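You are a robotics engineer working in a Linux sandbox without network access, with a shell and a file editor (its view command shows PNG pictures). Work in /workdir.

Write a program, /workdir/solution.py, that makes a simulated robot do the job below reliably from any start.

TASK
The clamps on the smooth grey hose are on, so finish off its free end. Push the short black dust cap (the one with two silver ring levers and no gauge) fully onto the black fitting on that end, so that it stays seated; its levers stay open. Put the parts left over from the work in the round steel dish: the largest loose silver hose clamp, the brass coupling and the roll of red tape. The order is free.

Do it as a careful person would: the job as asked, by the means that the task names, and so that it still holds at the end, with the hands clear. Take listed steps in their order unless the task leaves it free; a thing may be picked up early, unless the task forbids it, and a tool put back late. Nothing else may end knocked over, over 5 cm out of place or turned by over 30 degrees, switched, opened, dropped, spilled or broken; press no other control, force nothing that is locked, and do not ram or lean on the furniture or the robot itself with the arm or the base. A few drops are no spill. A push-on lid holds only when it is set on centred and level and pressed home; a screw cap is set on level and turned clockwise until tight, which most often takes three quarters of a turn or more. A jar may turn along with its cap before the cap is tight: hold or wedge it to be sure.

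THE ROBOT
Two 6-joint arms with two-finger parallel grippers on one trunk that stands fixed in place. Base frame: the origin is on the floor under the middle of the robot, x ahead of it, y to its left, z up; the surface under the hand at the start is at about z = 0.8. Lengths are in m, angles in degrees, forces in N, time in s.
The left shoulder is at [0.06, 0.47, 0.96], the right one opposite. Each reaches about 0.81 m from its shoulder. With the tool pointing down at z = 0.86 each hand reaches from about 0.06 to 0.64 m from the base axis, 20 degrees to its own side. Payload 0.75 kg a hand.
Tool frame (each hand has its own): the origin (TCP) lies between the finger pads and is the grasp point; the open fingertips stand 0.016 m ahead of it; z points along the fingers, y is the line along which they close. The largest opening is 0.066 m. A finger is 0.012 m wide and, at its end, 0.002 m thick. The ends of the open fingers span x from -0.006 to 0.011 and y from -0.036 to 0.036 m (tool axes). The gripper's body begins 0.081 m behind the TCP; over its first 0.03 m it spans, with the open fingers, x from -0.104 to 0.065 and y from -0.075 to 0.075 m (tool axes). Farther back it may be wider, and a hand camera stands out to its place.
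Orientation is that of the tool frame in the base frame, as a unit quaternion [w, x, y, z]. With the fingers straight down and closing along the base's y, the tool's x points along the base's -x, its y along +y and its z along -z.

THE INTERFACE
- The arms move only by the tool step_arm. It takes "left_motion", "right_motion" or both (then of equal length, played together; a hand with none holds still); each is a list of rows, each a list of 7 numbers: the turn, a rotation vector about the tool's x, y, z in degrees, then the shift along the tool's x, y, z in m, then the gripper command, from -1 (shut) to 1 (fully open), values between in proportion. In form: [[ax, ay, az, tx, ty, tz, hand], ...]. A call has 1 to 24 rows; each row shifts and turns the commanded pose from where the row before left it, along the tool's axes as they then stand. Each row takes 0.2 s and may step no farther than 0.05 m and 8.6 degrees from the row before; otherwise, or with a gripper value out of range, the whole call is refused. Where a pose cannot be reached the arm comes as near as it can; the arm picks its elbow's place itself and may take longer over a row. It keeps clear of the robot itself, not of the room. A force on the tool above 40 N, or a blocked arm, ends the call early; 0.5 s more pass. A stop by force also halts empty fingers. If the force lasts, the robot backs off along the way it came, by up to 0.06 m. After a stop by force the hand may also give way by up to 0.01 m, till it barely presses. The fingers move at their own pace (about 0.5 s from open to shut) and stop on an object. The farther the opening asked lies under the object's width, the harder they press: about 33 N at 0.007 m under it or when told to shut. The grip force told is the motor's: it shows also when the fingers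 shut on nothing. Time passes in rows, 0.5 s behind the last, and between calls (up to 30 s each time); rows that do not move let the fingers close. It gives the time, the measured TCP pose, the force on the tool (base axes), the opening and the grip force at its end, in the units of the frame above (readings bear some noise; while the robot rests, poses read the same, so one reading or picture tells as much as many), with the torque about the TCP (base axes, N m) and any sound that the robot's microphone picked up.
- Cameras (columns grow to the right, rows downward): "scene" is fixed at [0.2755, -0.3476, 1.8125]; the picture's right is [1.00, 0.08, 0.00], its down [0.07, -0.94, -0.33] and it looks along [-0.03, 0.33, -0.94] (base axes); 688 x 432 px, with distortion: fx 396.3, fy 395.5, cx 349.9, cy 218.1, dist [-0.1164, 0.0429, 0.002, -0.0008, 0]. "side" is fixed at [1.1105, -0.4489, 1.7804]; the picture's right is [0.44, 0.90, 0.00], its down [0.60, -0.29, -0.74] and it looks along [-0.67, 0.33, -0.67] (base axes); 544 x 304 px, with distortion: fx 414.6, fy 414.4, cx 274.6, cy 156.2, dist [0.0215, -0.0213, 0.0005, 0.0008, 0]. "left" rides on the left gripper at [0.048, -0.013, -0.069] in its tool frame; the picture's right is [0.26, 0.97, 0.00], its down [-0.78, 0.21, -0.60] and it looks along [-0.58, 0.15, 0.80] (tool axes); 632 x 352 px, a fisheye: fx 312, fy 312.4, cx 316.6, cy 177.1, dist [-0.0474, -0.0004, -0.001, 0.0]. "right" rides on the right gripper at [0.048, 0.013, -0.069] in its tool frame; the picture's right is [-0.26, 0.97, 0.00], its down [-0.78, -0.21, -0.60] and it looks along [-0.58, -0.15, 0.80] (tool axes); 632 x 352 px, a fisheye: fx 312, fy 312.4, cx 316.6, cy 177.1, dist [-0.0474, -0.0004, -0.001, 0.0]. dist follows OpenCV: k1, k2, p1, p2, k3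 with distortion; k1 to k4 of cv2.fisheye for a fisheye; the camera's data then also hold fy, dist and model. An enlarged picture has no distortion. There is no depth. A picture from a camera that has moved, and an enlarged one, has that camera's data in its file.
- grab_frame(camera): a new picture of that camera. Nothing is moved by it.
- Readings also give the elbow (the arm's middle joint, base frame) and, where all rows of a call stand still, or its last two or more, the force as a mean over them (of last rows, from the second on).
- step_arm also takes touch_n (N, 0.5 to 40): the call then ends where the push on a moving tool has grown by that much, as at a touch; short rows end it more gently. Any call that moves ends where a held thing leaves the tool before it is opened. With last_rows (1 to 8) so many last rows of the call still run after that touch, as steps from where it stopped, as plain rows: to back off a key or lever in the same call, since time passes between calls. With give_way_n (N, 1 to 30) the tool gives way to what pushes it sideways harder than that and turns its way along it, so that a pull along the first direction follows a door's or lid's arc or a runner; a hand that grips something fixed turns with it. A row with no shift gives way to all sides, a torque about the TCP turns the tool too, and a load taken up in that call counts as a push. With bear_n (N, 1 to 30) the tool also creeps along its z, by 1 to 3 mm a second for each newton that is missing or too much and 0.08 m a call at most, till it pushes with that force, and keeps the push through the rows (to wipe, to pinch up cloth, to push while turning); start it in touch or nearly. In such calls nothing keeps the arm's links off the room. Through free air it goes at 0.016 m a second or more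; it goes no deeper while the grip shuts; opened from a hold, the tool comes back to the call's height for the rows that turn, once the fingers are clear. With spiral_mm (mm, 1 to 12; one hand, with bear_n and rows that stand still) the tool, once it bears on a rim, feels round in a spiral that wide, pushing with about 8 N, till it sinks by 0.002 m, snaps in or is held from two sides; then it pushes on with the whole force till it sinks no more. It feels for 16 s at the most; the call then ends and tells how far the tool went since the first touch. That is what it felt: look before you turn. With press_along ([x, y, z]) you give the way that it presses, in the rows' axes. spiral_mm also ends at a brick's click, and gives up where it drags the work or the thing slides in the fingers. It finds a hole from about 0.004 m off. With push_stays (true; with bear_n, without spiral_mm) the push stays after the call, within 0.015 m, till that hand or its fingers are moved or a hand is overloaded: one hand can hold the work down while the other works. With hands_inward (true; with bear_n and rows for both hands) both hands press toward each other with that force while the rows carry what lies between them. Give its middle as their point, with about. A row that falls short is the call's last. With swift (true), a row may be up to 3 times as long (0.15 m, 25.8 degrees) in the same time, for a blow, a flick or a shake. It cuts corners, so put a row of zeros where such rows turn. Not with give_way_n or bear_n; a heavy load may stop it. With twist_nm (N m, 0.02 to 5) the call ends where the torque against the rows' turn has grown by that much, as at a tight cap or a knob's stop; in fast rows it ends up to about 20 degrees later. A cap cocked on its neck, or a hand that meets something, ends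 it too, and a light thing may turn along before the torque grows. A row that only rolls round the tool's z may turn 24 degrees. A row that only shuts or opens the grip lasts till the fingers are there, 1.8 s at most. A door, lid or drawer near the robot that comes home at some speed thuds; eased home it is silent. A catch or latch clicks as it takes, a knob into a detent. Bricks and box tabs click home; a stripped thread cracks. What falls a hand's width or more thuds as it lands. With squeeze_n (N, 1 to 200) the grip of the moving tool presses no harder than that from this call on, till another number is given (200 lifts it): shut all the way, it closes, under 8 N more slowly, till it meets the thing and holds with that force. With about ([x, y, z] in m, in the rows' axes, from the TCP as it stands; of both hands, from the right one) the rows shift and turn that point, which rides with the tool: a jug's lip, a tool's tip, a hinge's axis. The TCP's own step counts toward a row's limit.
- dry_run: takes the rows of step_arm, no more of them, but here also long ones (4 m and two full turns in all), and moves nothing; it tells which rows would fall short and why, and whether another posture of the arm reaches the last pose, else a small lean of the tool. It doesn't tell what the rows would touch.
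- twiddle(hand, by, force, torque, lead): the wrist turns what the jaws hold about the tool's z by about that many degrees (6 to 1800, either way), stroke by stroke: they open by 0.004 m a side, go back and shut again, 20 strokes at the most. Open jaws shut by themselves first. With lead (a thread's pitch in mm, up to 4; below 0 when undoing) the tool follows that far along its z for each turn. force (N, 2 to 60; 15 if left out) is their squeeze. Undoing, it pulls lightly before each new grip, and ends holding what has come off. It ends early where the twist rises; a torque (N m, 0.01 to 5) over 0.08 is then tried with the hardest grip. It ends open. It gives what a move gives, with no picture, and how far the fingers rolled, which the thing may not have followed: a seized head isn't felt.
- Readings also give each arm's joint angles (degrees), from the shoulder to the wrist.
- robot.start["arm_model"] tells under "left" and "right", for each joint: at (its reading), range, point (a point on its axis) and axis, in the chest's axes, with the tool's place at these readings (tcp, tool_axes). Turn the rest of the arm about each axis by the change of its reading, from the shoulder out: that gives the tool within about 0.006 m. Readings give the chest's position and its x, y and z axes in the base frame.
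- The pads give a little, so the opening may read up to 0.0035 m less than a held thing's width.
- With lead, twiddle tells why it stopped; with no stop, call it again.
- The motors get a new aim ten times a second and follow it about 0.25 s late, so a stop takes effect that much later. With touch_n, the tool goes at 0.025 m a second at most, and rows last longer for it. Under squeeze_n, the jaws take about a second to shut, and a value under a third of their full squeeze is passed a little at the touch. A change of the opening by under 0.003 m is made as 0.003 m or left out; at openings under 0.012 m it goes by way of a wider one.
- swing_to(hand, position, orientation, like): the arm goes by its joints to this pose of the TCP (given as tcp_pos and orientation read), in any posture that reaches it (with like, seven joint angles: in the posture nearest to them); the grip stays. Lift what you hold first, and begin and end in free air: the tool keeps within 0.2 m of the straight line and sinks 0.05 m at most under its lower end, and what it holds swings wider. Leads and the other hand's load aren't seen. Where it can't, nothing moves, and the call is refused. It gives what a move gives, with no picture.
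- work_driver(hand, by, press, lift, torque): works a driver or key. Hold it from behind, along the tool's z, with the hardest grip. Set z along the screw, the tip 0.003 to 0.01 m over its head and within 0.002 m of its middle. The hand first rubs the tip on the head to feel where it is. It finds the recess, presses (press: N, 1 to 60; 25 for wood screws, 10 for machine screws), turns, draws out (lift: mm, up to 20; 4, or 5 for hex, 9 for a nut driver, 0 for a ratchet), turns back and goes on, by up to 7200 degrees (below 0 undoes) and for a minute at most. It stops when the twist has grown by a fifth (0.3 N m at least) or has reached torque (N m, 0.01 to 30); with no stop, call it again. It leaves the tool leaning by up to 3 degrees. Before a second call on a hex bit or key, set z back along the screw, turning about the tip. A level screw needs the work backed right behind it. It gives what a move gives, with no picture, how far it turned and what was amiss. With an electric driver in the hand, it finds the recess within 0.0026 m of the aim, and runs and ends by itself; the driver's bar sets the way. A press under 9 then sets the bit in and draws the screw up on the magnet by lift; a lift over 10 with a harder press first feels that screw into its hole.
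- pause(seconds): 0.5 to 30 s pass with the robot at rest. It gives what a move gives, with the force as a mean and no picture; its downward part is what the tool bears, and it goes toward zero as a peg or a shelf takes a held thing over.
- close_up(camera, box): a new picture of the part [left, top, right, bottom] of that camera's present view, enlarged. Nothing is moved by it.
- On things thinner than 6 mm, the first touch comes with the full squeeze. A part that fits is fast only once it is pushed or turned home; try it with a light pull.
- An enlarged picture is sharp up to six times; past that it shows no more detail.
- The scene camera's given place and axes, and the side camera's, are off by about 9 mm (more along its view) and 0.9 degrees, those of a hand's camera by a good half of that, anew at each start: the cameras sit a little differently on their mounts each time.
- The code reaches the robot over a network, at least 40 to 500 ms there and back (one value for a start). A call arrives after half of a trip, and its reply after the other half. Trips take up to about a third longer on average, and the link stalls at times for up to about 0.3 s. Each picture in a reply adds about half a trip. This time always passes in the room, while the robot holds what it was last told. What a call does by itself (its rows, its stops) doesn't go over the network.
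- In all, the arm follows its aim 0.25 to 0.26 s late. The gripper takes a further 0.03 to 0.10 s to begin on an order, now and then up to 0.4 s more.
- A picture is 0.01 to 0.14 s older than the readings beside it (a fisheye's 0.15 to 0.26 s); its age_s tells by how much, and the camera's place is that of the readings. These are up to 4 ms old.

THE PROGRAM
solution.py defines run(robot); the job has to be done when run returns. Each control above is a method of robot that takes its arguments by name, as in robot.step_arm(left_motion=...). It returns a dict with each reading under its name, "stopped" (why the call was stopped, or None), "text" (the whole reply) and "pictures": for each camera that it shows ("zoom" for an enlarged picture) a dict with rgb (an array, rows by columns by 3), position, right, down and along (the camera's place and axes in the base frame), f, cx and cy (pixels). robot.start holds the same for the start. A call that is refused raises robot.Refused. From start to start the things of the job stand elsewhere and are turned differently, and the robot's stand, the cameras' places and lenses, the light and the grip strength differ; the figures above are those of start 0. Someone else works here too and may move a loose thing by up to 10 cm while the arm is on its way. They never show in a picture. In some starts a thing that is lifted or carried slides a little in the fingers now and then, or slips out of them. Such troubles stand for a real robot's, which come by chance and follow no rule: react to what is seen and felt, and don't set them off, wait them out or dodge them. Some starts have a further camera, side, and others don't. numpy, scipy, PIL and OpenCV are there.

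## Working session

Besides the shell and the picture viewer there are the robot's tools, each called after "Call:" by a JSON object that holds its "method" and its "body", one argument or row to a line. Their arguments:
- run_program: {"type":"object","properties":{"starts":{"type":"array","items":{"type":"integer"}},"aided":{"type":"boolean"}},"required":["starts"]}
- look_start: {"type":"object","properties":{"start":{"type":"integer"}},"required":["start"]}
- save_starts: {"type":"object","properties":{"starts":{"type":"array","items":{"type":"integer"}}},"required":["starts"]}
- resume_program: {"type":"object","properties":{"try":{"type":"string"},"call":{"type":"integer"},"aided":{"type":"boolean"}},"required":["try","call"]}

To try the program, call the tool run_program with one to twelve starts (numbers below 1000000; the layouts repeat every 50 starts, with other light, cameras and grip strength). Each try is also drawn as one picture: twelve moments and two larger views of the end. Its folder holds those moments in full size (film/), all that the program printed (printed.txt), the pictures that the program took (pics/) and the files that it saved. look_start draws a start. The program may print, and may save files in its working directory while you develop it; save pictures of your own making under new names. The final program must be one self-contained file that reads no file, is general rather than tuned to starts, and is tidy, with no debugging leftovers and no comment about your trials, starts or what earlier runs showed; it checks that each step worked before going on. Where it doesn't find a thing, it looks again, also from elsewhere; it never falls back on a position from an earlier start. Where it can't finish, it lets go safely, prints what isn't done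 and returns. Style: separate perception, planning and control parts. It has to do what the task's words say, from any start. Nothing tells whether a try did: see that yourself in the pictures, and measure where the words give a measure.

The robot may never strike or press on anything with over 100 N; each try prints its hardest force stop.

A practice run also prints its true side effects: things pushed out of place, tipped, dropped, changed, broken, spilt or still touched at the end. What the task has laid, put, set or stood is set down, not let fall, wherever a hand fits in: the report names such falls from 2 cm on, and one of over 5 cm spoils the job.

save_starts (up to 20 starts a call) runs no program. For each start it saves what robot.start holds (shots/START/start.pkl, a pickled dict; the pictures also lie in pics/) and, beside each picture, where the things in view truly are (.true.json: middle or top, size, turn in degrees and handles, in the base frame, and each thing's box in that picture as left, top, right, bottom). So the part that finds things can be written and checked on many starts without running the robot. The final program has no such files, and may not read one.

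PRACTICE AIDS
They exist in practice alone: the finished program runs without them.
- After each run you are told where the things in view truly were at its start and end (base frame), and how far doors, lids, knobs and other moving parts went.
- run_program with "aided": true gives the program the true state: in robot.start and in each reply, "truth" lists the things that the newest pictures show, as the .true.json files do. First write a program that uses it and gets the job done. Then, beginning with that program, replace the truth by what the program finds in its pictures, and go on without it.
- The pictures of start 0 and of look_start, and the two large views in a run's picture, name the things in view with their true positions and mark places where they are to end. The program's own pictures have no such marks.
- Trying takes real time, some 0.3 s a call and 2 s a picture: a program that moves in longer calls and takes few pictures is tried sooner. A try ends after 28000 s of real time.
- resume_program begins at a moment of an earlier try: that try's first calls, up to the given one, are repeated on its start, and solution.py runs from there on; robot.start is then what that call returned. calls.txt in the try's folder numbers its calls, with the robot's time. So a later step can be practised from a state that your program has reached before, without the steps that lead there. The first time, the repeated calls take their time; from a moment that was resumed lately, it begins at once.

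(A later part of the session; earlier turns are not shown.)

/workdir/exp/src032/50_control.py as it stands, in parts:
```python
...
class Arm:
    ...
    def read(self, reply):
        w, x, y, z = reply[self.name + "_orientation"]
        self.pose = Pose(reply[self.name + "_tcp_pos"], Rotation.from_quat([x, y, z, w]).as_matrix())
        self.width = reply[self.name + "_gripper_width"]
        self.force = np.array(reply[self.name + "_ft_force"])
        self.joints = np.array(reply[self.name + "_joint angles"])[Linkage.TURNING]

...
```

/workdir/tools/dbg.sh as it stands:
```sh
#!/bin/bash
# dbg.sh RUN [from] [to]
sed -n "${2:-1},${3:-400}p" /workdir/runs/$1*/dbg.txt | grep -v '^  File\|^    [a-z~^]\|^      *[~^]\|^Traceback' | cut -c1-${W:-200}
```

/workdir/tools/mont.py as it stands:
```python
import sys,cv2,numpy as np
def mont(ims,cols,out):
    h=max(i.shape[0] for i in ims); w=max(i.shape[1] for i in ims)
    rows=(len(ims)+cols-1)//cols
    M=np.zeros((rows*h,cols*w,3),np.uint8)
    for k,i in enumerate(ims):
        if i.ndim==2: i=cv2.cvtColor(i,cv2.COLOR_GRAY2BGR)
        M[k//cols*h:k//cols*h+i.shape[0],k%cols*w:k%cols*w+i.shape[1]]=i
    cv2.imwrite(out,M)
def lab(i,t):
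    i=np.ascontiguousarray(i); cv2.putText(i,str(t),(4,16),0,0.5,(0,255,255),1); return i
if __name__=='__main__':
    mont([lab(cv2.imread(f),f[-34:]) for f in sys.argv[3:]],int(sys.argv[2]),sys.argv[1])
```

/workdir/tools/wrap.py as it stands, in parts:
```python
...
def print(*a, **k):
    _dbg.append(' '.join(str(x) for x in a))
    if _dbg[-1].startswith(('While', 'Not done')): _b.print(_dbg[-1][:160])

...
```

```bash
cd /workdir; W=150 tools/dbg.sh 033_start13 | tail -62 | cut -c1-150; ls runs/*_start61; cat tools/fitsel.py
```

```text
  fit33  score 0.30 moved [ 3.5 -0.8  5.8] [-0.5 -0.7 -2.2] at [ 0.355 -0.118  0.931] yaw -67.3 pitch -7.8
  fit34  score 0.32 moved [ 7.1  7.5 -4.1] [-0.1 -0.7  0.4] at [ 0.365 -0.121  0.927] yaw -67.0 pitch -7.1
     [174] let_go: R p[ 0.366 -0.071  0.938] off[-1.  0. 12.] w58.0 q[ 42.  27.  80.  28.  70. -84.] s0.502
[176] inspect R fitting
     [179] spot: {fitting: 0.88}(0.451 -0.268 0.821 y136 p5)
  fit35  score 0.45 moved [ 3.2 -7.  -0. ] [2.3 0.7 2.1] at [ 0.454 -0.261  0.821] yaw 138.1 pitch 4.5
  fit36  score 0.50 moved [ 0.5 -0.9  1.9] [-0.3  0.2 -0.1] at [ 0.454 -0.26   0.823] yaw 138.0 pitch 4.2
  fit37  score 0.50 moved [-0.1  0.   0. ] [-0.1 -0.  -0.1] at [ 0.454 -0.26   0.823] yaw 137.9 pitch 4.2
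     [190] close_on: R p[ 0.486 -0.29   0.827] off[-1. -2. -4.] w26.2 q[  27.   38.   79.  -11.   74. -108.] s0.502 lean 15 twist 112 err [ 1.   0.  -
  fit38  score 0.51 moved [2.8 2.1 0.3] [ 0.5  1.  -2.1] at [ 0.487 -0.294  0.828] yaw -37.2 pitch 6.1
[191] draw_hose 
  fit39  score 0.49 moved [-0.1 -0.1  0.4] [0.1 0.1 0. ] at [ 0.487 -0.286  0.863] yaw -42.6 pitch -3.1
  fit40  score 0.50 moved [ 0.2 -0.   0.1] [ 0.2 -0.   0. ] at [ 0.485 -0.248  0.867] yaw -56.8 pitch -13.7
  fit41  score 0.52 moved [-0.7 -0.1 -0.2] [ 0.2 -0.2  0.1] at [ 0.484 -0.206  0.869] yaw -69.1 pitch -27.2
  fit42  score 0.50 moved [ 0.5 -0.2 -0. ] [-0.1  0.2 -0.1] at [ 0.483 -0.206  0.868] yaw -69.1 pitch -16.6
     [202] draw_hose: R p[ 0.482 -0.205  0.868] off[ 6.  7. 20.] w26.2 q[ 26.  34.  80.  18.  67. -93.] s0.501(0.467 -0.168 0.879 y113 p26) held[-41.4
[202] insert 
  fit43  score 0.27 moved [-2.2  2.5 -4.6] [ 0.  -7.9  3.3] at [0.309 0.022 0.949] yaw 15.9 pitch 1.6
  fit44  score 0.41 moved [ -1.8   2.7 -10.2] [ 0.2 -1.4  0.3] at [0.307 0.027 0.95 ] yaw 22.6 pitch -0.7
  fit45  score 0.43 moved [-5.7 23.8 -0.1] [-12.4   0.8   4.3] at [ 0.474 -0.119  0.901] yaw -62.2 pitch -27.2
     [208] measure: mouth [ 47.5 -24.6  -5.4] axis [-3.8 -2.3] L p[ 0.448 -0.116  0.906] off[ 1. -2. -3.] w37.2 q[ 53.  46.  70. -87. -11.  -1.] s0.52
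  fit46  score 0.51 moved [-1.  -0.4 -2.5] [-0.2 -0.   0.2] at [ 0.459 -0.142  0.889] yaw -66.2 pitch -26.0
     [210] measure: mouth [28.5 -1.5 -3.9] axis [-0.6 -0.3] L p[ 0.434 -0.137  0.893] off[-0. -3. -2.] w37.2 q[ 55.  50.  66. -88. -14.   1.] s0.537
  fit47  score 0.52 moved [-0.2 -1.5  0.2] [-0.1 -0.1 -0.2] at [ 0.46  -0.152  0.889] yaw -67.1 pitch -25.7
     [212] measure: mouth [20.5  0.6  0.7] axis [0.1 0.2] L p[ 0.435 -0.146  0.892] off[-1. -2. -2.] w37.2 q[ 55.  52.  63. -96. -14.   9.] s0.546
  fit48  score 0.51 moved [ 0.  -0.9  0.5] [ 0.2 -0.2 -0.2] at [ 0.462 -0.156  0.887] yaw -67.2 pitch -25.7
  fit49  score 0.52 moved [-0.1  0.1  0.1] [-0.3 -0.2  0.1] at [ 0.482 -0.205  0.868] yaw -69.4 pitch -16.9
     [215] measure: mouth [14.8 -0.1  0.8] axis [0.  0.4] L p[ 0.438 -0.151  0.89 ] off[-2. -2. -2.] w37.2 q[  55.   53.   60. -100.  -14.   14.] s0.5
  fit50  score 0.49 moved [0.1 0.1 0.1] [ 0.2 -0.2 -0.3] at [ 0.463 -0.16   0.884] yaw -67.6 pitch -25.5
     [217] measure: mouth [10.7  1.1 -0. ] axis [0.3 0.6] L p[ 0.438 -0.154  0.887] off[-1. -3. -2.] w37.2 q[  55.   54.   59. -102.  -14.   15.] s0.5
  fit51  score 0.48 moved [ 0.  -1.1 -0.2] [-0.1  0.2 -0. ] at [ 0.466 -0.164  0.883] yaw -67.6 pitch -25.6
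     [219] measure: mouth [ 5.3 -0.3  1.6] axis [0.3 0.6] L p[ 0.442 -0.159  0.886] off[-2. -2. -3.] w37.2 q[  55.   55.   56. -106.  -14.   20.] s0.5
  fit52  score 0.48 moved [0.4 0.4 0.6] [0.  0.2 0.1] at [ 0.467 -0.166  0.88 ] yaw -67.5 pitch -25.8
     [221] measure: mouth [ 2.2  0.1 -0.7] axis [0.3 0.3] L p[ 0.442 -0.16   0.882] off[-2. -2. -2.] w37.2 q[  55.   56.   56. -107.  -14.   20.] s0.5
  fit53  score 0.47 moved [-0.2 -0.4 -0. ] [-0.2 -0.   0. ] at [ 0.467 -0.169  0.879] yaw -67.5 pitch -25.9
     [223] measure: mouth [-0.6  0.5  0. ] axis [0.3 0.2] L p[ 0.443 -0.162  0.882] off[-1. -2. -2.] w37.2 q[  55.   57.   54. -108.  -14.   22.] s0.5
  fit54  score 0.40 moved [-0.7 -0.4 -0.2] [ 0.7  0.6 -1.1] at [ 0.468 -0.172  0.877] yaw -68.8 pitch -26.2
  fit55  score 0.51 moved [ 0.  0. -0.] [-0.2 -0.1 -0. ] at [ 0.483 -0.205  0.868] yaw -69.2 pitch -16.8
     [226] measure: mouth [-4.6  0.7 -0.4] axis [1.5 0.3] L p[ 0.444 -0.166  0.879] off[-1. -2. -1.] w37.2 q[  55.   58.   52. -112.  -15.   26.] s0.5
  fit56  score 0.35 moved [ 0.4 -0.7  0.2] [-0.  -0.3 -0. ] at [ 0.471 -0.178  0.874] yaw -68.9 pitch -26.0
     [228] measure: mouth [-11.1   0.6  -0.4] axis [1.5 0.5] L p[ 0.447 -0.172  0.877] off[-2. -2. -2.] w37.2 q[  55.   60.   49. -117.  -15.   31.] s
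  fit57  score 0.33 moved [ 0.  -0.4  0.4] [0.3 0.4 0. ] at [ 0.472 -0.181  0.873] yaw -68.9 pitch -26.4
  fit58  score 0.52 moved [ 0.  -0.1  0. ] [-0.  -0.3 -0. ] at [ 0.483 -0.205  0.868] yaw -69.2 pitch -17.0
     [231] measure: mouth [-15.1   0.6  -0.3] axis [1.5 0.4] L p[ 0.448 -0.175  0.875] off[-2. -3. -2.] w37.2 q[  55.   61.   47. -120.  -16.   34.] s
  fit59  score 0.31 moved [ 0.2 -1.3  0.8] [-0.1  0.1 -0.2] at [ 0.475 -0.187  0.871] yaw -68.9 pitch -26.3
     [233] measure: mouth [-17.9   0.8  -0.2] axis [1.5 0.1] L p[ 0.452 -0.18   0.873] off[-3. -3. -2.] w37.2 q[  56.   63.   43. -125.  -16.   39.] s
     [234] bear: g0 f=8/8 L[5. 0. 1.] R[ 6. -7. -8.] R p[ 0.484 -0.21   0.868] off[-4. 18. 18.] w26.2 q[ 25.  34.  80.  18.  67. -92.] s0.501
     [235] bear: g[0.3 0.1 0. ] f=14/14 L[3. 3. 5.] R[  4. -11. -10.] R p[ 0.482 -0.206  0.868] off[-6. 24. 22.] w26.2 q[ 26.  34.  80.  17.  67. -92.
     [236] bear: g[0.3 0.1 0. ] f=19/19 L[2. 6. 9.] R[ -2. -23. -12.] R p[ 0.48  -0.207  0.867] off[-12.  36.  24.] w26.2 q[ 26.  34.  80.  17.  67. -
[236] rock 
   [237] step_arm  ['heard: snap']
     [238] bear: g0 f=0/0 L[-3.  3.  0.] R[-4. -4. -7.] R p[ 0.478 -0.206  0.867] off[ 2.  5. 14.] w26.2 q[ 26.  34.  80.  17.  68. -93.] s0.501
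     [239] let_go: L p[ 0.446 -0.183  0.868] off[ 1. -2. 12.] w65.5 q[  56.   64.   43. -125.  -17.   38.] s0.583
[239] part_hands 
  fit60  score 0.36 moved [-1.1  1.1 -1.3] [-3.9 -2.7  2.7] at [ 0.484 -0.216  0.866] yaw -64.8 pitch -24.6
[242] lay_hose_back 
     [251] let_go: R p[ 0.484 -0.29   0.823] off[-0. -2. -6.] w47.9 q[  28.   39.   79.  -11.   74. -108.] s0.502
  fit61  score 0.63 moved [-0.   1.3 -1. ] [-0.2 -0.  -0. ] at [0.355 0.261 0.798] yaw -0.0 pitch 2.7
  fit62  score 0.64 moved [18.1 10.2  1.6] [-0.7  1.3 -4.7] at [0.387 0.241 0.819] yaw -131.5 pitch -2.5
  fit63  score 0.56 moved [-5.9  1.9  0.3] [ 0.2  0.  -1.2] at [0.326 0.241 0.816] yaw 20.5 pitch 2.9
  fit64  score 0.67 moved [-1.4 -1.6 -0.4] [-0.2  0.2  0.3] at [0.361 0.289 0.819] yaw 18.7 pitch -2.8
     [263] look_in_dish: coupling(0.032 -0.020 0.819 y-132 p-2) clamp(-0.029 -0.020 0.816 y20 p3) tape(0.006 0.028 0.819 y19 p-3)
calls.txt
dbg.txt
film
film.png
fit001.jpg
fit002.jpg
fit003.jpg
fit004.jpg
fit005.jpg
fit006.jpg
fit007.jpg
fit008.jpg
fit009.jpg
fit010.jpg
fit011.jpg
fit012.jpg
fit013.jpg
fit014.jpg
fit015.jpg
fit016.jpg
fit017.jpg
fit018.jpg
fit019.jpg
fit020.jpg
fit021.jpg
fit022.jpg
fit023.jpg
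fit024.jpg
fit025.jpg
fit026.jpg
fit027.jpg
fit028.jpg
fit029.jpg
fit030.jpg
fit031.jpg
fit032.jpg
fit033.jpg
fit034.jpg
fit035.jpg
fit036.jpg
fit037.jpg
fit038.jpg
fit039.jpg
fit040.jpg
fit041.jpg
fit042.jpg
fit043.jpg
fit044.jpg
fit045.jpg
fit046.jpg
fit047.jpg
fit048.jpg
fit049.jpg
fit050.jpg
fit051.jpg
fit052.jpg
fit053.jpg
fit054.jpg
fit055.jpg
fit056.jpg
fit057.jpg
fit058.jpg
fit059.jpg
fit060.jpg
log.pkl
pics
printed.txt
solution.py
import sys,glob,cv2
sys.path.insert(0,'/workdir/tools')
from mont import mont
run=glob.glob('/workdir/runs/%s*'%sys.argv[1])[0]; size=int(sys.argv[2])
ims=[cv2.imread(run+'/fit%03d.jpg'%int(n)) for n in sys.argv[3:]]; ims=[cv2.resize(im,None,fx=size/max(im.shape),fy=size/max(im.shape),interpolation=cv2.INTER_AREA) for im in ims]
ims=[cv2.copyMakeBorder(im,0,size-im.shape[0],0,size-im.shape[1],cv2.BORDER_CONSTANT) for im in ims]
mont(ims,max(1,min(len(ims),1900//size)),'/workdir/v/a.png')
```

```bash
cd /workdir; python3 tools/fitsel.py 033_start13 450 44 45 53 56 58 59 60; cp v/a.png v/b.png; ls runs/033_start13/film
```

```text
00_0s.png
01_38s.png
02_58s.png
03_82s.png
04_102s.png
05_132s.png
06_155s.png
07_193s.png
08_237s.png
09_297s.png
10_348s.png
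11_421s.png
```

View /workdir/v/b.png

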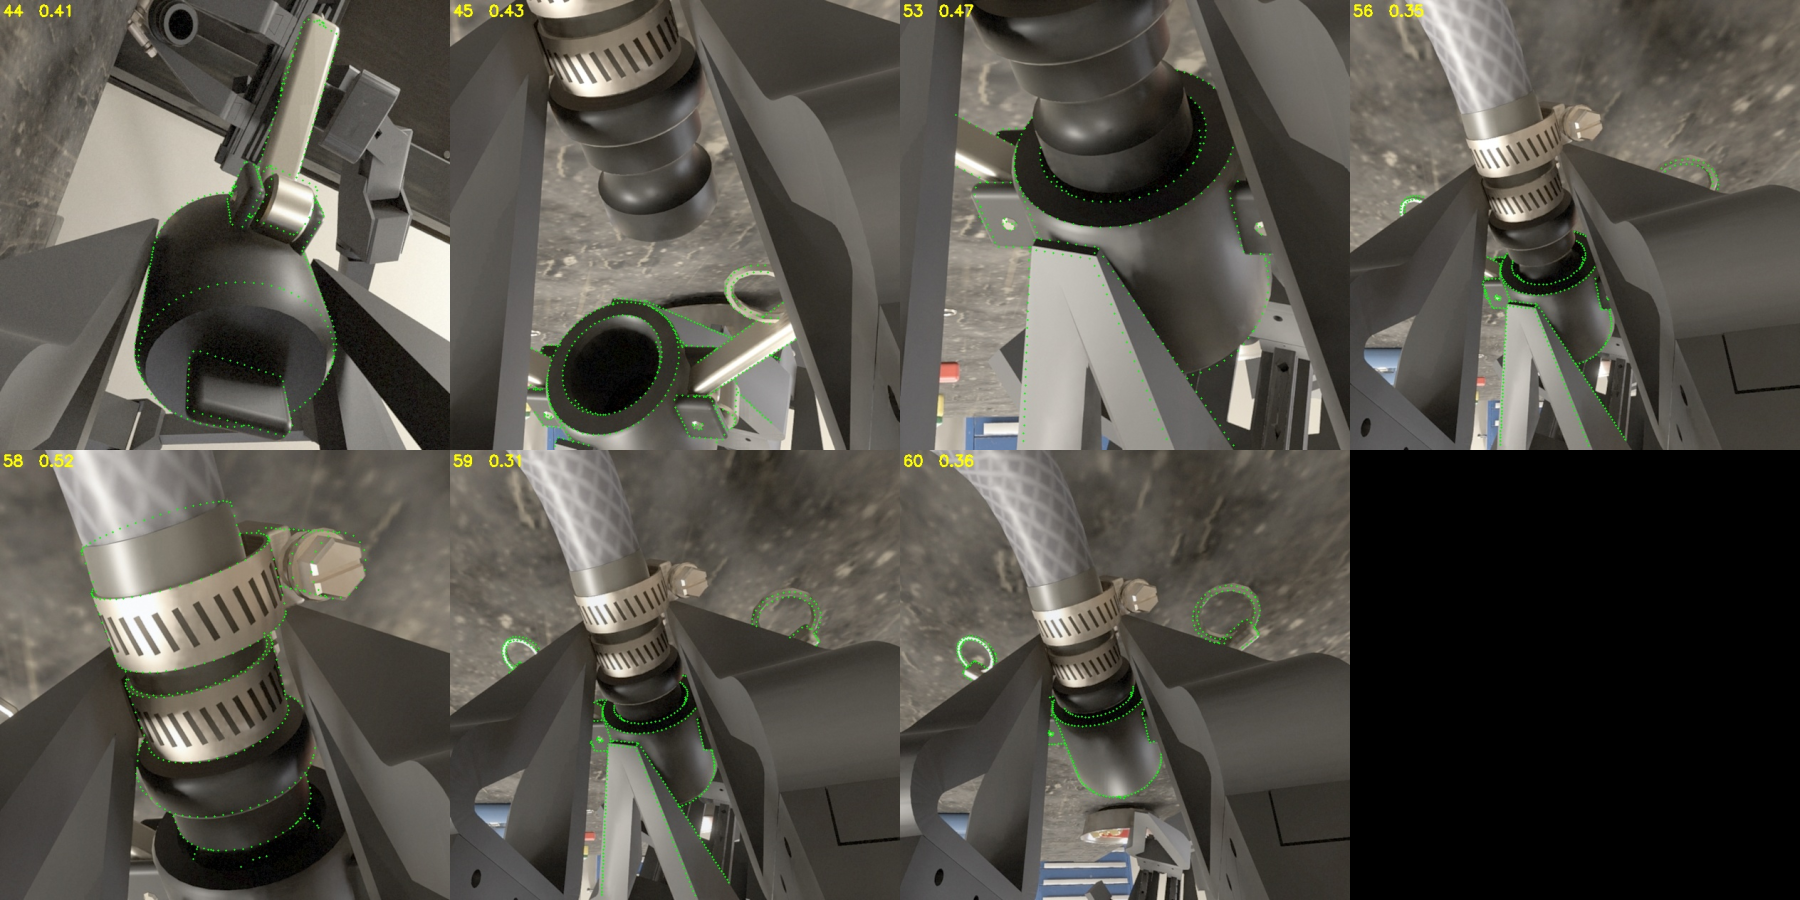

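```bash
cd /workdir; cat src/10_geometry.py src/20_fit.py src/45_linkage.py; awk 'length>120 {print FILENAME":"FNR": "length}' src/*.py
```

```text
import re
from contextlib import suppress
from copy import copy
from dataclasses import dataclass
from functools import partial
from itertools import product

import cv2
import numpy as np
from scipy.optimize import least_squares
from scipy.spatial.transform import Rotation

# ---------------------------------------------------------------------------
# Geometry
# ---------------------------------------------------------------------------

MM = 0.001
UP = np.array([0.0, 0.0, 1.0])


def mm(*lengths):
    return np.array(lengths, float) * MM


def unit(v):
    v = np.asarray(v, float)
    return v / np.maximum(np.linalg.norm(v, axis=-1, keepdims=True), 1e-12)


def heading(degrees):
    """The level unit vector with this bearing."""
    a = np.radians(degrees)
    return np.array([np.cos(a), np.sin(a), 0.0])


def bearing(v):
    return float(np.degrees(np.arctan2(v[1], v[0])))


def wrap(degrees, period=360.0):
    return (degrees + period / 2) % period - period / 2


def angle_between(a, b):
    return float(np.degrees(np.arccos(np.clip(unit(a) @ unit(b), -1, 1))))


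def turn(axis, degrees):
    return Rotation.from_rotvec(unit(axis) * np.radians(degrees)).as_matrix()


def turn_onto(a, b):
    """The least rotation that takes direction a to direction b."""
    return turn(np.cross(a, b), angle_between(a, b))


class Pose:
    """A rigid motion; pose @ pose chains them and pose(points) applies one."""

    def __init__(self, p=(0, 0, 0), R=None):
        self.p = np.array(p, float)
        self.R = np.eye(3) if R is None else np.array(R, float)

    def __matmul__(self, other):
        return Pose(self.p + self.R @ other.p, self.R @ other.R)

    def __call__(self, points):
        return np.asarray(points, float) @ self.R.T + self.p

    @staticmethod
    def from_vector(v):
        return Pose(v[:3], Rotation.from_rotvec(v[3:6]).as_matrix())

    def vector(self):
        return np.r_[self.p, Rotation.from_matrix(self.R).as_rotvec()]

    def inv(self):
        return Pose(-self.R.T @ self.p, self.R.T)

    def shifted(self, by):
        return Pose(self.p + by, self.R)

    def turned(self, R, about=None):
        about = self.p if about is None else about
        return Pose(about + R @ (self.p - about), R @ self.R)

    def gap_to(self, other):
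        """Distance and angle in degrees to another pose."""
        angle = Rotation.from_matrix(self.R.T @ other.R).magnitude()
        return float(np.linalg.norm(other.p - self.p)), float(np.degrees(angle))

    def toward(self, other, share):
        rotvec = Rotation.from_matrix(self.R.T @ other.R).as_rotvec()
        return Pose(self.p + share * (other.p - self.p),
                    self.R @ Rotation.from_rotvec(share * rotvec).as_matrix())


def frame(p, x, z=UP):
    """The pose at p with this x axis and its z axis as near to z as can be."""
    x = unit(x)
    y = unit(np.cross(z, x))
    return Pose(p, np.column_stack([x, y, np.cross(x, y)]))


def hand_pose(p, camera_side, pitch=0.0, roll=0.0):
    """Fingers down, the camera's side on that bearing; pitch leans the hand to that side, roll about it."""
    x = heading(camera_side)
    return frame(p, x, -UP).turned(turn(x, roll) @ turn(np.cross(UP, x), pitch))


def ball(middle, radius):
    """Points on the surface of a sphere."""
    return middle + radius * unit([d for d in np.ndindex(3, 3, 3) if d != (1, 1, 1)] - np.ones(3))


def apart(a, b):
    """The level distance between points."""
    return np.linalg.norm((np.asarray(a) - b)[..., :2], axis=-1)


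class View:
    """A picture with its lens and the camera's pose (x right, y down, z ahead)."""

    def __init__(self, picture):
        self.rgb = np.asarray(picture["rgb"])
        self.height, self.width = self.rgb.shape[:2]
        axes = np.column_stack([picture["right"], picture["down"], picture["along"]])
        self.pose = Pose(picture["position"], Rotation.from_matrix(axes).as_matrix())
        self.f = np.array([picture["f"], picture.get("fy", picture["f"])], float)
        self.c = np.array([picture["cx"], picture["cy"]], float)
        self.model = picture.get("model") if picture.get("dist") is not None else None
        self.dist = np.array(picture["dist"], float) if self.model else None

    def project(self, points):
        """Pixels of points; those behind the camera come out far off the picture."""
        q = (np.asarray(points, float) - self.pose.p) @ self.pose.R
        ahead = q[..., 2:] > 1e-3
        xy = q[..., :2] / np.where(ahead, q[..., 2:], 1.0)
        r2 = np.sum(xy * xy, -1, keepdims=True)
        if self.model == "fisheye":
            r = np.sqrt(r2) + 1e-9
            t = np.arctan(r)
            xy = xy * t * np.polyval(np.r_[self.dist[3::-1], 1.0], t * t) / r
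        elif self.model:
            k1, k2, p1, p2, k3 = self.dist
            x, y = xy[..., :1], xy[..., 1:]
            xy = xy * (1 + r2 * (k1 + r2 * (k2 + r2 * k3))) + np.concatenate(
                [2 * p1 * x * y + p2 * (r2 + 2 * x * x), p1 * (r2 + 2 * y * y) + 2 * p2 * x * y], -1)
            ahead = ahead & (r2 < 2.0)
        return np.where(ahead, xy * self.f + self.c, -1e4)

    def rays(self, pixels):
        pixels = np.asarray(pixels, float)
        xy = ((pixels - self.c) / self.f).reshape(-1, 1, 2)
        if self.model == "fisheye":
            xy = cv2.fisheye.undistortPoints(xy, np.eye(3), self.dist[:4])
        elif self.model:
            xy = cv2.undistortPoints(xy, np.eye(3), self.dist)
        xy = xy.reshape(pixels.shape)
        return unit(np.concatenate([xy, np.ones_like(xy[..., :1])], -1)) @ self.pose.R.T

    def scale(self, point):
        """Pixels per metre at a point."""
        return self.f[0] / np.linalg.norm(point - self.pose.p)

    def shows(self, pixels, margin=2):
        u, v = pixels[..., 0], pixels[..., 1]
        return (u >= margin) & (v >= margin) & (u < self.width - 1 - margin) & (v < self.height - 1 - margin)


def sample(image, pixels):
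    """Bilinear samples of an image at an array of pixels with two leading axes."""
    pixels = np.asarray(pixels, np.float32)
    return cv2.remap(image, pixels[..., 0], pixels[..., 1], cv2.INTER_LINEAR)


# ---------------------------------------------------------------------------
# Perception: fitting solid models to the edges in a picture
# ---------------------------------------------------------------------------

EDGE_STEP = 0.7 * MM


def spaced(a, b):
    count = max(1, int(round(np.linalg.norm(b - a) / EDGE_STEP)))
    return a + (b - a) * ((np.arange(count) + 0.5) / count)[:, None]


class Lathe:
    """A turned solid about x. Its profile runs anticlockwise through (x, radius[, crease weight]), in mm."""

    CELL = 0.1 * MM
    MARCH = np.r_[0.5, 1, np.arange(2, 20, 1.5), np.arange(20, 70, 3)] * MM

    def __init__(self, profile, pose=Pose(), weight=1.0):
        self.pose, self.weight = pose, weight
        self.corners = np.array([p[:2] for p in profile], float) * MM
        self.creases = [p[2] if len(p) > 2 else 0.0 for p in profile]
        run = np.roll(self.corners, -1, 0) - self.corners
        self.normals = unit(np.column_stack([run[:, 1], -run[:, 0]]))
        self.low = np.array([self.corners[:, 0].min() - 2 * self.CELL, 0.0])
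        cells = np.round((self.corners - self.low) / self.CELL).astype(np.int32)
        self.section = np.zeros(cells.max(0)[::-1] + 3, np.uint8)
        cv2.fillPoly(self.section, [cells], 1)
        self.section = cv2.erode(self.section, np.ones((3, 3), np.uint8)) > 0

    def curves(self, eye):
        """Yields (name, points, tangents, weight) of outlines and creases as seen from the eye."""
        off_axis, toward = np.hypot(eye[1], eye[2]), np.arctan2(eye[2], eye[1])
        for i, (x, r) in enumerate(self.corners):
            before, after = self.normals[i - 1], self.normals[i]
            if r > 0:
                phi = np.linspace(0, 2 * np.pi, max(12, int(2 * np.pi * r / EDGE_STEP)), endpoint=False)
                look = np.array([np.full_like(phi, eye[0] - x), off_axis * np.cos(phi - toward) - r])
                front_a, front_b = before @ look > 0, after @ look > 0
                convex = before[0] * after[1] - before[1] * after[0] > 0
                weight = np.where(front_a & front_b, self.creases[i], (front_a != front_b) * convex)
                keep, c, s = weight > 0, np.cos(phi), np.sin(phi)
                yield ((i, 0), np.column_stack([np.full_like(phi, x), r * c, r * s])[keep],
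                       np.column_stack([0 * c, -s, c])[keep], weight[keep])
            if after[1] > 0.05:
                cosine = (r - after[0] * (eye[0] - x) / after[1]) / max(off_axis, 1e-9)
                x2, r2 = self.corners[(i + 1) % len(self.corners)]
                for side in (1, -1) if abs(cosine) < 1 else ():
                    phi = toward + side * np.arccos(cosine)
                    a, b = (np.array([u, v * np.cos(phi), v * np.sin(phi)]) for u, v in ((x, r), (x2, r2)))
                    points = spaced(a, b)
                    yield (i, side), points, np.tile(unit(b - a), (len(points), 1)), np.ones(len(points))

    def hides(self, points, eye):
        steps = points[:, None] + unit(eye - points)[:, None] * self.MARCH[:, None]
        column = np.round((steps[..., 0] - self.low[0]) / self.CELL).astype(int)
        row = np.round(np.hypot(steps[..., 1], steps[..., 2]) / self.CELL).astype(int)
        rows, columns = self.section.shape
        return self.section[np.minimum(row, rows - 1), np.clip(column, 0, columns - 1)].any(1)


class Prism:
    """A convex solid between two like polygons (mm); without ends, the edges of the first give no outline."""

    def __init__(self, first, second, pose=Pose(), weight=1.0, crease=0.0, ends=True):
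        self.pose, self.weight, self.crease = pose, weight, crease
        n = len(first)
        self.corners = np.array([*first, *second], float) * MM
        faces = [[i, (i + 1) % n, (i + 1) % n + n, i + n] for i in range(n)] + [range(n), range(n, 2 * n)]
        self.middles = np.array([self.corners[list(face)].mean(0) for face in faces])
        normals = np.array([np.linalg.svd(self.corners[list(face)] - middle)[2][2]
                            for face, middle in zip(faces, self.middles)])
        self.normals = normals * np.sign(np.sum(normals * (self.middles - self.corners.mean(0)), 1))[:, None]
        self.edges = [(i, i + n, (i - 1) % n, i) for i in range(n)]
        self.edges += [(i + n, (i + 1) % n + n, i, n + 1) for i in range(n)]
        self.edges += [(i, (i + 1) % n, i, n) for i in range(n) if ends]

    def curves(self, eye):
        front = np.sum(self.normals * (eye - self.middles), 1) > 0
        for i, (a, b, face_a, face_b) in enumerate(self.edges):
            weight = self.crease if front[face_a] and front[face_b] else float(front[face_a] != front[face_b])
            if weight:
                points = spaced(self.corners[a], self.corners[b])
                tangents = np.tile(unit(self.corners[b] - self.corners[a]), (len(points), 1))
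                yield (i, 0), points, tangents, np.full(len(points), weight)

    def hides(self, points, eye, margin=-0.15 * MM):
        limits = np.sum(self.normals * self.middles, 1) + margin
        height, rate = points @ self.normals.T - limits, (eye - points) @ self.normals.T
        crossing = -height / np.where(np.abs(rate) < 1e-12, 1e-12, rate)
        enter = np.where(rate < 0, crossing, 0.0).max(1)
        leave = np.where(rate >= 0, crossing, 1.0).min(1)
        return np.maximum(enter, 0.0) < leave


class Marks:
    """Straight edges (mm) that hide nothing."""

    def __init__(self, lines, pose=Pose(), weight=1.0):
        self.pose, self.weight = pose, weight
        self.lines = np.array(lines, float) * MM

    def curves(self, eye):
        for i, (a, b) in enumerate(self.lines):
            points = spaced(a, b)
            yield (i, 0), points, np.tile(unit(b - a), (len(points), 1)), np.ones(len(points))

    def hides(self, points, eye):
        return np.zeros(len(points), bool)


def block(low, high, pose=Pose(), **options):
    corners = [(low[0], low[1]), (high[0], low[1]), (high[0], high[1]), (low[0], high[1])]
    return Prism([(*c, low[2]) for c in corners], [(*c, high[2]) for c in corners], pose, **options)


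def disc(x0, x1, radius, pose=Pose(), crease=0.0, weight=1.0):
    return Lathe([(x1, 0), (x1, radius, crease), (x0, radius, crease), (x0, 0)], pose, weight)


def placed(parts, pose):
    """The parts of a model that stands at this pose in another frame."""
    parts = [copy(part) for part in parts]
    for part in parts:
        part.pose = pose @ part.pose
    return parts


def upright_at(x, y, z=0.0):
    """The pose that stands a lathe's axis along z, at a place given in mm."""
    return frame(mm(x, y, z), UP, (1, 0, 0))


def in_sight(points, view, solids):
    """Which points the view shows, and none of the solids, each a (part, pose), hides."""
    seen = view.shows(view.project(points), 4)
    for part, pose in solids:
        inward = (pose @ part.pose).inv()
        seen[seen] = ~part.hides(inward(points[seen]), inward(view.pose.p))
    return seen


def in_units(spreads):
    """Three spreads in mm and three in degrees, as metres and radians."""
    return np.r_[mm(*spreads[:3]), np.radians(spreads[3:])]


class Outline:
    """The edge points of a model at a pose that a view should show, in the model's frame."""

    def __init__(self, parts, pose, view, others=()):
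        eye = pose.inv()(view.pose.p)
        self.names, chunks = [], []
        for k, part in enumerate(parts):
            for name, points, tangents, weight in part.curves(part.pose.inv()(eye)) if part.weight else ():
                chunks.append(np.column_stack([part.pose(points), tangents @ part.pose.R.T, weight * part.weight,
                                               np.full(len(points), len(self.names))]))
                self.names.append((k, *name))
        table = np.concatenate(chunks)
        table = table[in_sight(pose(table[:, :3]), view, [(part, pose) for part in parts] + list(others))]
        self.points, self.tangents = table[:, :3], table[:, 3:6]
        self.weights, self.curve = table[:, 6], table[:, 7].astype(int)

    def in_picture(self, pose, view):
        """The pixels of the points, and the unit normals of the edges there."""
        pixels = view.project(pose(self.points))
        along = unit(view.project(pose(self.points + 0.1 * MM * self.tangents)) - pixels)
        return pixels, np.column_stack([-along[:, 1], along[:, 0]])


class EdgeImage:
    """Gradients of a view at several scales, in units of the picture's usual contrast."""

    def __init__(self, view):
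        self.view, self.cache = view, {}
        self.plane = np.sqrt(view.rgb.astype(np.float32).mean(2) + 4)

    def gradient(self, sigma):
        sigma = 2 ** (round(2 * np.log2(max(sigma, 1.0))) / 2)
        if sigma not in self.cache:
            smooth = cv2.GaussianBlur(self.plane, (0, 0), sigma)
            g = np.dstack([cv2.Sobel(smooth, cv2.CV_32F, 1, 0), cv2.Sobel(smooth, cv2.CV_32F, 0, 1)])
            self.cache[sigma] = g / max(float(np.median(np.linalg.norm(g, axis=2))), 1e-3)
        return self.cache[sigma]

    def direction_field(self, sigma, blur):
        """Thinned edges as doubled-angle vectors, spread by the blur."""
        g = self.gradient(sigma)
        size = np.linalg.norm(g, axis=2) + 1e-6
        grid = np.dstack(np.meshgrid(np.arange(size.shape[1]), np.arange(size.shape[0])))
        step = g / size[..., None]
        crest = (size >= sample(size, grid + step)) & (size > sample(size, grid - step))
        strength = crest * size ** 2 / (size ** 2 + 6.0)
        c, s = step[..., 0], step[..., 1]
        field = np.dstack([strength * (c * c - s * s), strength * 2 * c * s]).astype(np.float32)
        return cv2.GaussianBlur(field, (0, 0), blur) * np.float32(2.5 * blur)

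    def match(self, outline, pose, reach):
        """For each outline point: its pixel and normal, the pixels to the likeliest edge, and that edge's worth."""
        pixels, normals = outline.in_picture(pose, self.view)
        scale = self.view.scale(pose(outline.points.mean(0)))
        span = max(reach * scale, 2.0)
        offsets = np.linspace(-span, span, 2 * int(min(np.ceil(span * 1.5), 24)) + 1)
        g = sample(self.gradient(max(0.1 * MM * scale, span / 14)),
                   pixels[:, None] + offsets[:, None] * normals[:, None])
        across = np.einsum("nkc,nc->nk", g, normals)
        aslant = np.abs(g[..., 0] * normals[:, 1:] - g[..., 1] * normals[:, :1])
        total, count = np.stack([across, aslant]), np.ones((len(pixels), 1))
        pooled = total.copy()
        for k in (1, 2):
            near = ((outline.curve[k:] == outline.curve[:-k])
                    & (np.linalg.norm(outline.points[k:] - outline.points[:-k], axis=1) < 3 * EDGE_STEP))[:, None]
            pooled[:, k:] += total[:, :-k] * near
            pooled[:, :-k] += total[:, k:] * near
            count[k:] += near
            count[:-k] += near
        across, aslant = np.abs(pooled[0]) / count, pooled[1] / count
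        worth = np.maximum(across - aslant, 0) / (across + 1.5)
        worth[:, 1:-1] *= (across[:, 1:-1] >= across[:, :-2]) & (across[:, 1:-1] > across[:, 2:])
        best = 1 + np.argmax((worth * np.exp(-(offsets / span) ** 2))[:, 1:-1], 1)
        rows = np.arange(len(best))
        a, b, c = (across[rows, best + k] for k in (-1, 0, 1))
        fraction = np.clip(0.5 * (a - c) / np.minimum(a - 2 * b + c, -1e-6), -0.5, 0.5)
        return pixels, normals, offsets[best] + fraction * (offsets[1] - offsets[0]), worth[rows, best]


class EdgeFitter:
    """Finds the pose of a model in a picture, near a guess with the given spreads (mm, degrees; model axes)."""

    def __init__(self, parts, view, guess, spreads, others=()):
        self.parts, self.image, self.guess, self.others = parts, EdgeImage(view), guess, others
        self.spreads = in_units(spreads)

    def outline(self, pose):
        return Outline(self.parts, pose, self.image.view, self.others)

    def stray(self, pose):
        return (self.guess.inv() @ pose).vector() / self.spreads

    def refine(self, pose, reaches):
        """Pulls the pose onto edges within shrinking reaches (mm); gives it with the share of edges met."""
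        view, score = self.image.view, 0.0
        for reach in reaches:
            outline = self.outline(pose)
            if len(outline.points) < 20:
                return pose, 0.0
            scale = view.scale(pose(outline.points.mean(0)))
            for _ in range(3):
                pixels, normals, offsets, worth = self.image.match(outline, pose, reach * MM)
                nudged = [pose @ Pose.from_vector(1e-5 * axis) for axis in np.eye(6)]
                rates = np.column_stack([np.sum((view.project(p(outline.points)) - pixels) * normals, 1)
                                         for p in nudged]) / 1e-5
                noise, step = max(0.3 * reach * MM * scale, 0.6), np.zeros(6)
                for _ in range(4):
                    weights = worth * outline.weights / (1 + ((offsets - rates @ step) / noise) ** 2) ** 2
                    weighted = rates.T * weights / (4 * noise ** 2)
                    step = np.linalg.solve(weighted @ rates + np.diag(self.spreads ** -2.0),
                                           weighted @ offsets - self.stray(pose) / self.spreads)
                pose = pose @ Pose.from_vector(step)
            met = worth * np.exp(-((offsets - rates @ step) / max(0.25 * MM * scale, 1.0)) ** 2)
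            score = float(met @ outline.weights / outline.weights.sum())
        return pose, score

    def rough(self, count, blur):
        """The likeliest poses of a sweep over the spreads, judged by blurred edges (mm)."""
        view, rng = self.image.view, np.random.default_rng(0)
        outline = self.outline(self.guess)
        if len(outline.points) < 20:
            return []
        middle = self.guess(outline.points.mean(0))
        scale, sight = view.scale(middle), unit(middle - view.pose.p)
        field = self.image.direction_field(0.25 * blur * MM * scale, max(blur * MM * scale, 1.0))
        reach = 2.5 * self.spreads[:3].max() * scale
        steps = np.linspace(-reach, reach, 2 * int(min(reach / (blur * MM * scale), 20) + 1) + 1)
        shifts = np.stack(np.meshgrid(steps, steps), -1).reshape(-1, 2)
        across = view.rays(view.project(middle) + shifts) * np.linalg.norm(middle - view.pose.p)
        moves = view.pose.p + across - middle
        penalty = 0.004 * np.sum((moves @ self.guess.R / self.spreads[:3]) ** 2, 1)
        depth_spread = np.linalg.norm(sight @ self.guess.R * self.spreads[:3])
        few = slice(None, None, max(1, len(outline.points) // 220))
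        found = []
        for trial in range(60):
            jitter = rng.normal(size=4) * (trial > 0)
            pose = (self.guess @ Pose.from_vector(np.r_[0, 0, 0, jitter[1:] * self.spreads[3:]])).shifted(
                sight * jitter[0] * depth_spread)
            pixels, normals = (a[few] for a in outline.in_picture(pose, view))
            c, s = normals.T
            doubled = np.column_stack([c * c - s * s, 2 * c * s]) * outline.weights[few, None]
            scores = np.einsum("snc,nc->s", sample(field, shifts[:, None] + pixels), doubled)
            scores = scores / outline.weights[few].sum() - penalty
            best = int(np.argmax(scores))
            found.append((scores[best], pose.shifted(moves[best])))
        return [pose for _, pose in sorted(found, key=lambda f: -f[0])[:count]]

    def solve(self, count=6):
        """The best pose and its score."""
        blur = max(1.0, self.spreads[:3].max() / (6 * MM))
        starts = [self.guess] + self.rough(count, blur)
        results = [self.refine(pose, (2.5 * blur, 1.3 * blur, 0.7)) for pose in starts]
        pose, _ = max(results, key=lambda r: r[1] - 0.002 * np.sum(self.stray(r[0]) ** 2))
        return self.refine(pose, (0.7, 0.45))


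# ---------------------------------------------------------------------------
# Planning: how an arm's joints carry its hand
# ---------------------------------------------------------------------------

class Linkage:
    """The six turning joints of an arm; angles in degrees."""

    TURNING = [0, 1, 3, 4, 5, 6]
    STIFFNESS = np.array([2.6, 2.5, 3.0, 1.8, 1.8, 0.26])  # N m a degree

    def __init__(self, model, chest):
        self.rest = np.array(model["at"])[self.TURNING]
        self.limits = np.array(model["range"])[self.TURNING]
        self.points = chest(model["point"])[self.TURNING]
        self.axes = unit(np.array(model["axis"])[self.TURNING]) @ chest.R.T
        self.tool = chest @ Pose(model["tcp"], Rotation.from_matrix(np.transpose(model["tool_axes"])).as_matrix())

    def forward(self, joints):
        """The tool's pose and its Jacobian."""
        link, axes, points = Pose(), [], []
        for point, axis, angle in zip(self.points, self.axes, joints - self.rest):
            axes.append(link.R @ axis)
            points.append(link(point))
            link = link @ Pose().turned(turn(axis, angle), point)
        tool = link @ self.tool
        return tool, np.column_stack([np.cross(axes, tool.p - points), axes]).T

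    def inverse(self, goal, joints):
        for _ in range(20):
            tool, jacobian = self.forward(joints)
            error = np.r_[goal.p - tool.p, Rotation.from_matrix(goal.R @ tool.R.T).as_rotvec()]
            joints = joints + np.degrees(np.linalg.solve(jacobian.T @ jacobian + 1e-6 * np.eye(6), jacobian.T @ error))
        return joints

    def strain(self, joints, pose, aim):
        """How far each joint's aim lies beyond its reading."""
        return self.inverse(self.forward(joints)[0] @ pose.inv() @ aim, joints) - joints

    def strained(self, joints, pose, strain):
        """The aim that strains the joints so."""
        return pose @ self.forward(joints)[0].inv() @ self.forward(joints + strain)[0]

    def strain_for(self, joints, force, lever):
        """The strain that bears a force at a point which lies by the lever from the TCP."""
        return self.forward(joints)[1].T @ np.r_[force, np.cross(lever, force)] / self.STIFFNESS
src/46_plan.py:130: 121
src/70_capping.py:216: 125
src/70_capping.py:234: 121
src/90_main.py:73: 125
```

```bash
cd /workdir; cat tools/sub.py; python3 - <<'E'
import ast,re,collections,subprocess
src=''.join(open(f).read() for f in sorted(__import__('glob').glob('src/*.py')))
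t=ast.parse(src)
names=collections.Counter()
for n in ast.walk(t):
    if isinstance(n,ast.Name): names[n.id]+=1
    elif isinstance(n,ast.Attribute): names[n.attr]+=1
    elif isinstance(n,(ast.FunctionDef,ast.ClassDef)): names[n.name]+=1
    elif isinstance(n,ast.alias): names[n.asname or n.name]+=1
    elif isinstance(n,ast.arg): names[n.arg]+=1
defs=set()
for n in ast.walk(t):
    if isinstance(n,(ast.FunctionDef,ast.ClassDef)): defs.add(n.name)
    elif isinstance(n,ast.Name) and isinstance(n.ctx,ast.Store): defs.add(n.id)
    elif isinstance(n,ast.Attribute) and isinstance(n.ctx,ast.Store): defs.add(n.attr)
    elif isinstance(n,ast.alias): defs.add(n.asname or n.name)
    elif isinstance(n,ast.arg): defs.add(n.arg)
print([d for d in defs if names[d]<2])
# unused args / defaults never overridden
for n in ast.walk(t):
    if isinstance(n,ast.FunctionDef):
        used={m.id for m in ast.walk(n) if isinstance(m,ast.Name) and isinstance(m.ctx,ast.Load)}
        for a in n.args.args:
            if a.arg not in used and a.arg!='self': print('unused arg',n.name,a.arg)
        st={m.id for m in ast.walk(n) if isinstance(m,ast.Name) and isinstance(m.ctx,ast.Store)}
        for s in st-used-{'_'}: print('unused local',n.name,s)
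        if n.args.defaults:
            nd=len(n.args.defaults); args=[a.arg for a in n.args.args if a.arg!='self']
            calls=[c for c in ast.walk(t) if isinstance(c,ast.Call) and (getattr(c.func,'id',None)==n.name or getattr(c.func,'attr',None)==n.name)]
            for i,a in enumerate(args):
                if i>=len(args)-nd and n.name!='__init__' and not any(len(c.args)>i or any(k.arg==a for k in c.keywords) or any(isinstance(x,ast.Starred) for x in c.args) for c in calls): print('never overridden',n.name,a)
E
```

```text
def sub(path, old, new, count=1):
    s=open(path).read()
    assert old in s, (path, old)
    open(path,'w').write(s.replace(old,new,count))
def between(path, a, b, new):
    s=open(path).read(); i=s.index(a); j=s.index(b,i)
    open(path,'w').write(s[:i]+new+s[j:])
G='src/10_geometry.py'; F='src/20_fit.py'; M='src/30_models.py'; V='src/35_survey.py'; KI='src/38_kinds.py'; P='src/46_plan.py'; C='src/50_control.py'; S='src/55_sight.py'; H='src/60_handling.py'; K='src/70_capping.py'; J='src/90_main.py'; W='tools/wrap.py'
['__call__', '__matmul__']
never overridden wrap period
never overridden upright_at z
never overridden hides margin
unused arg curves eye
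unused arg hides eye
```

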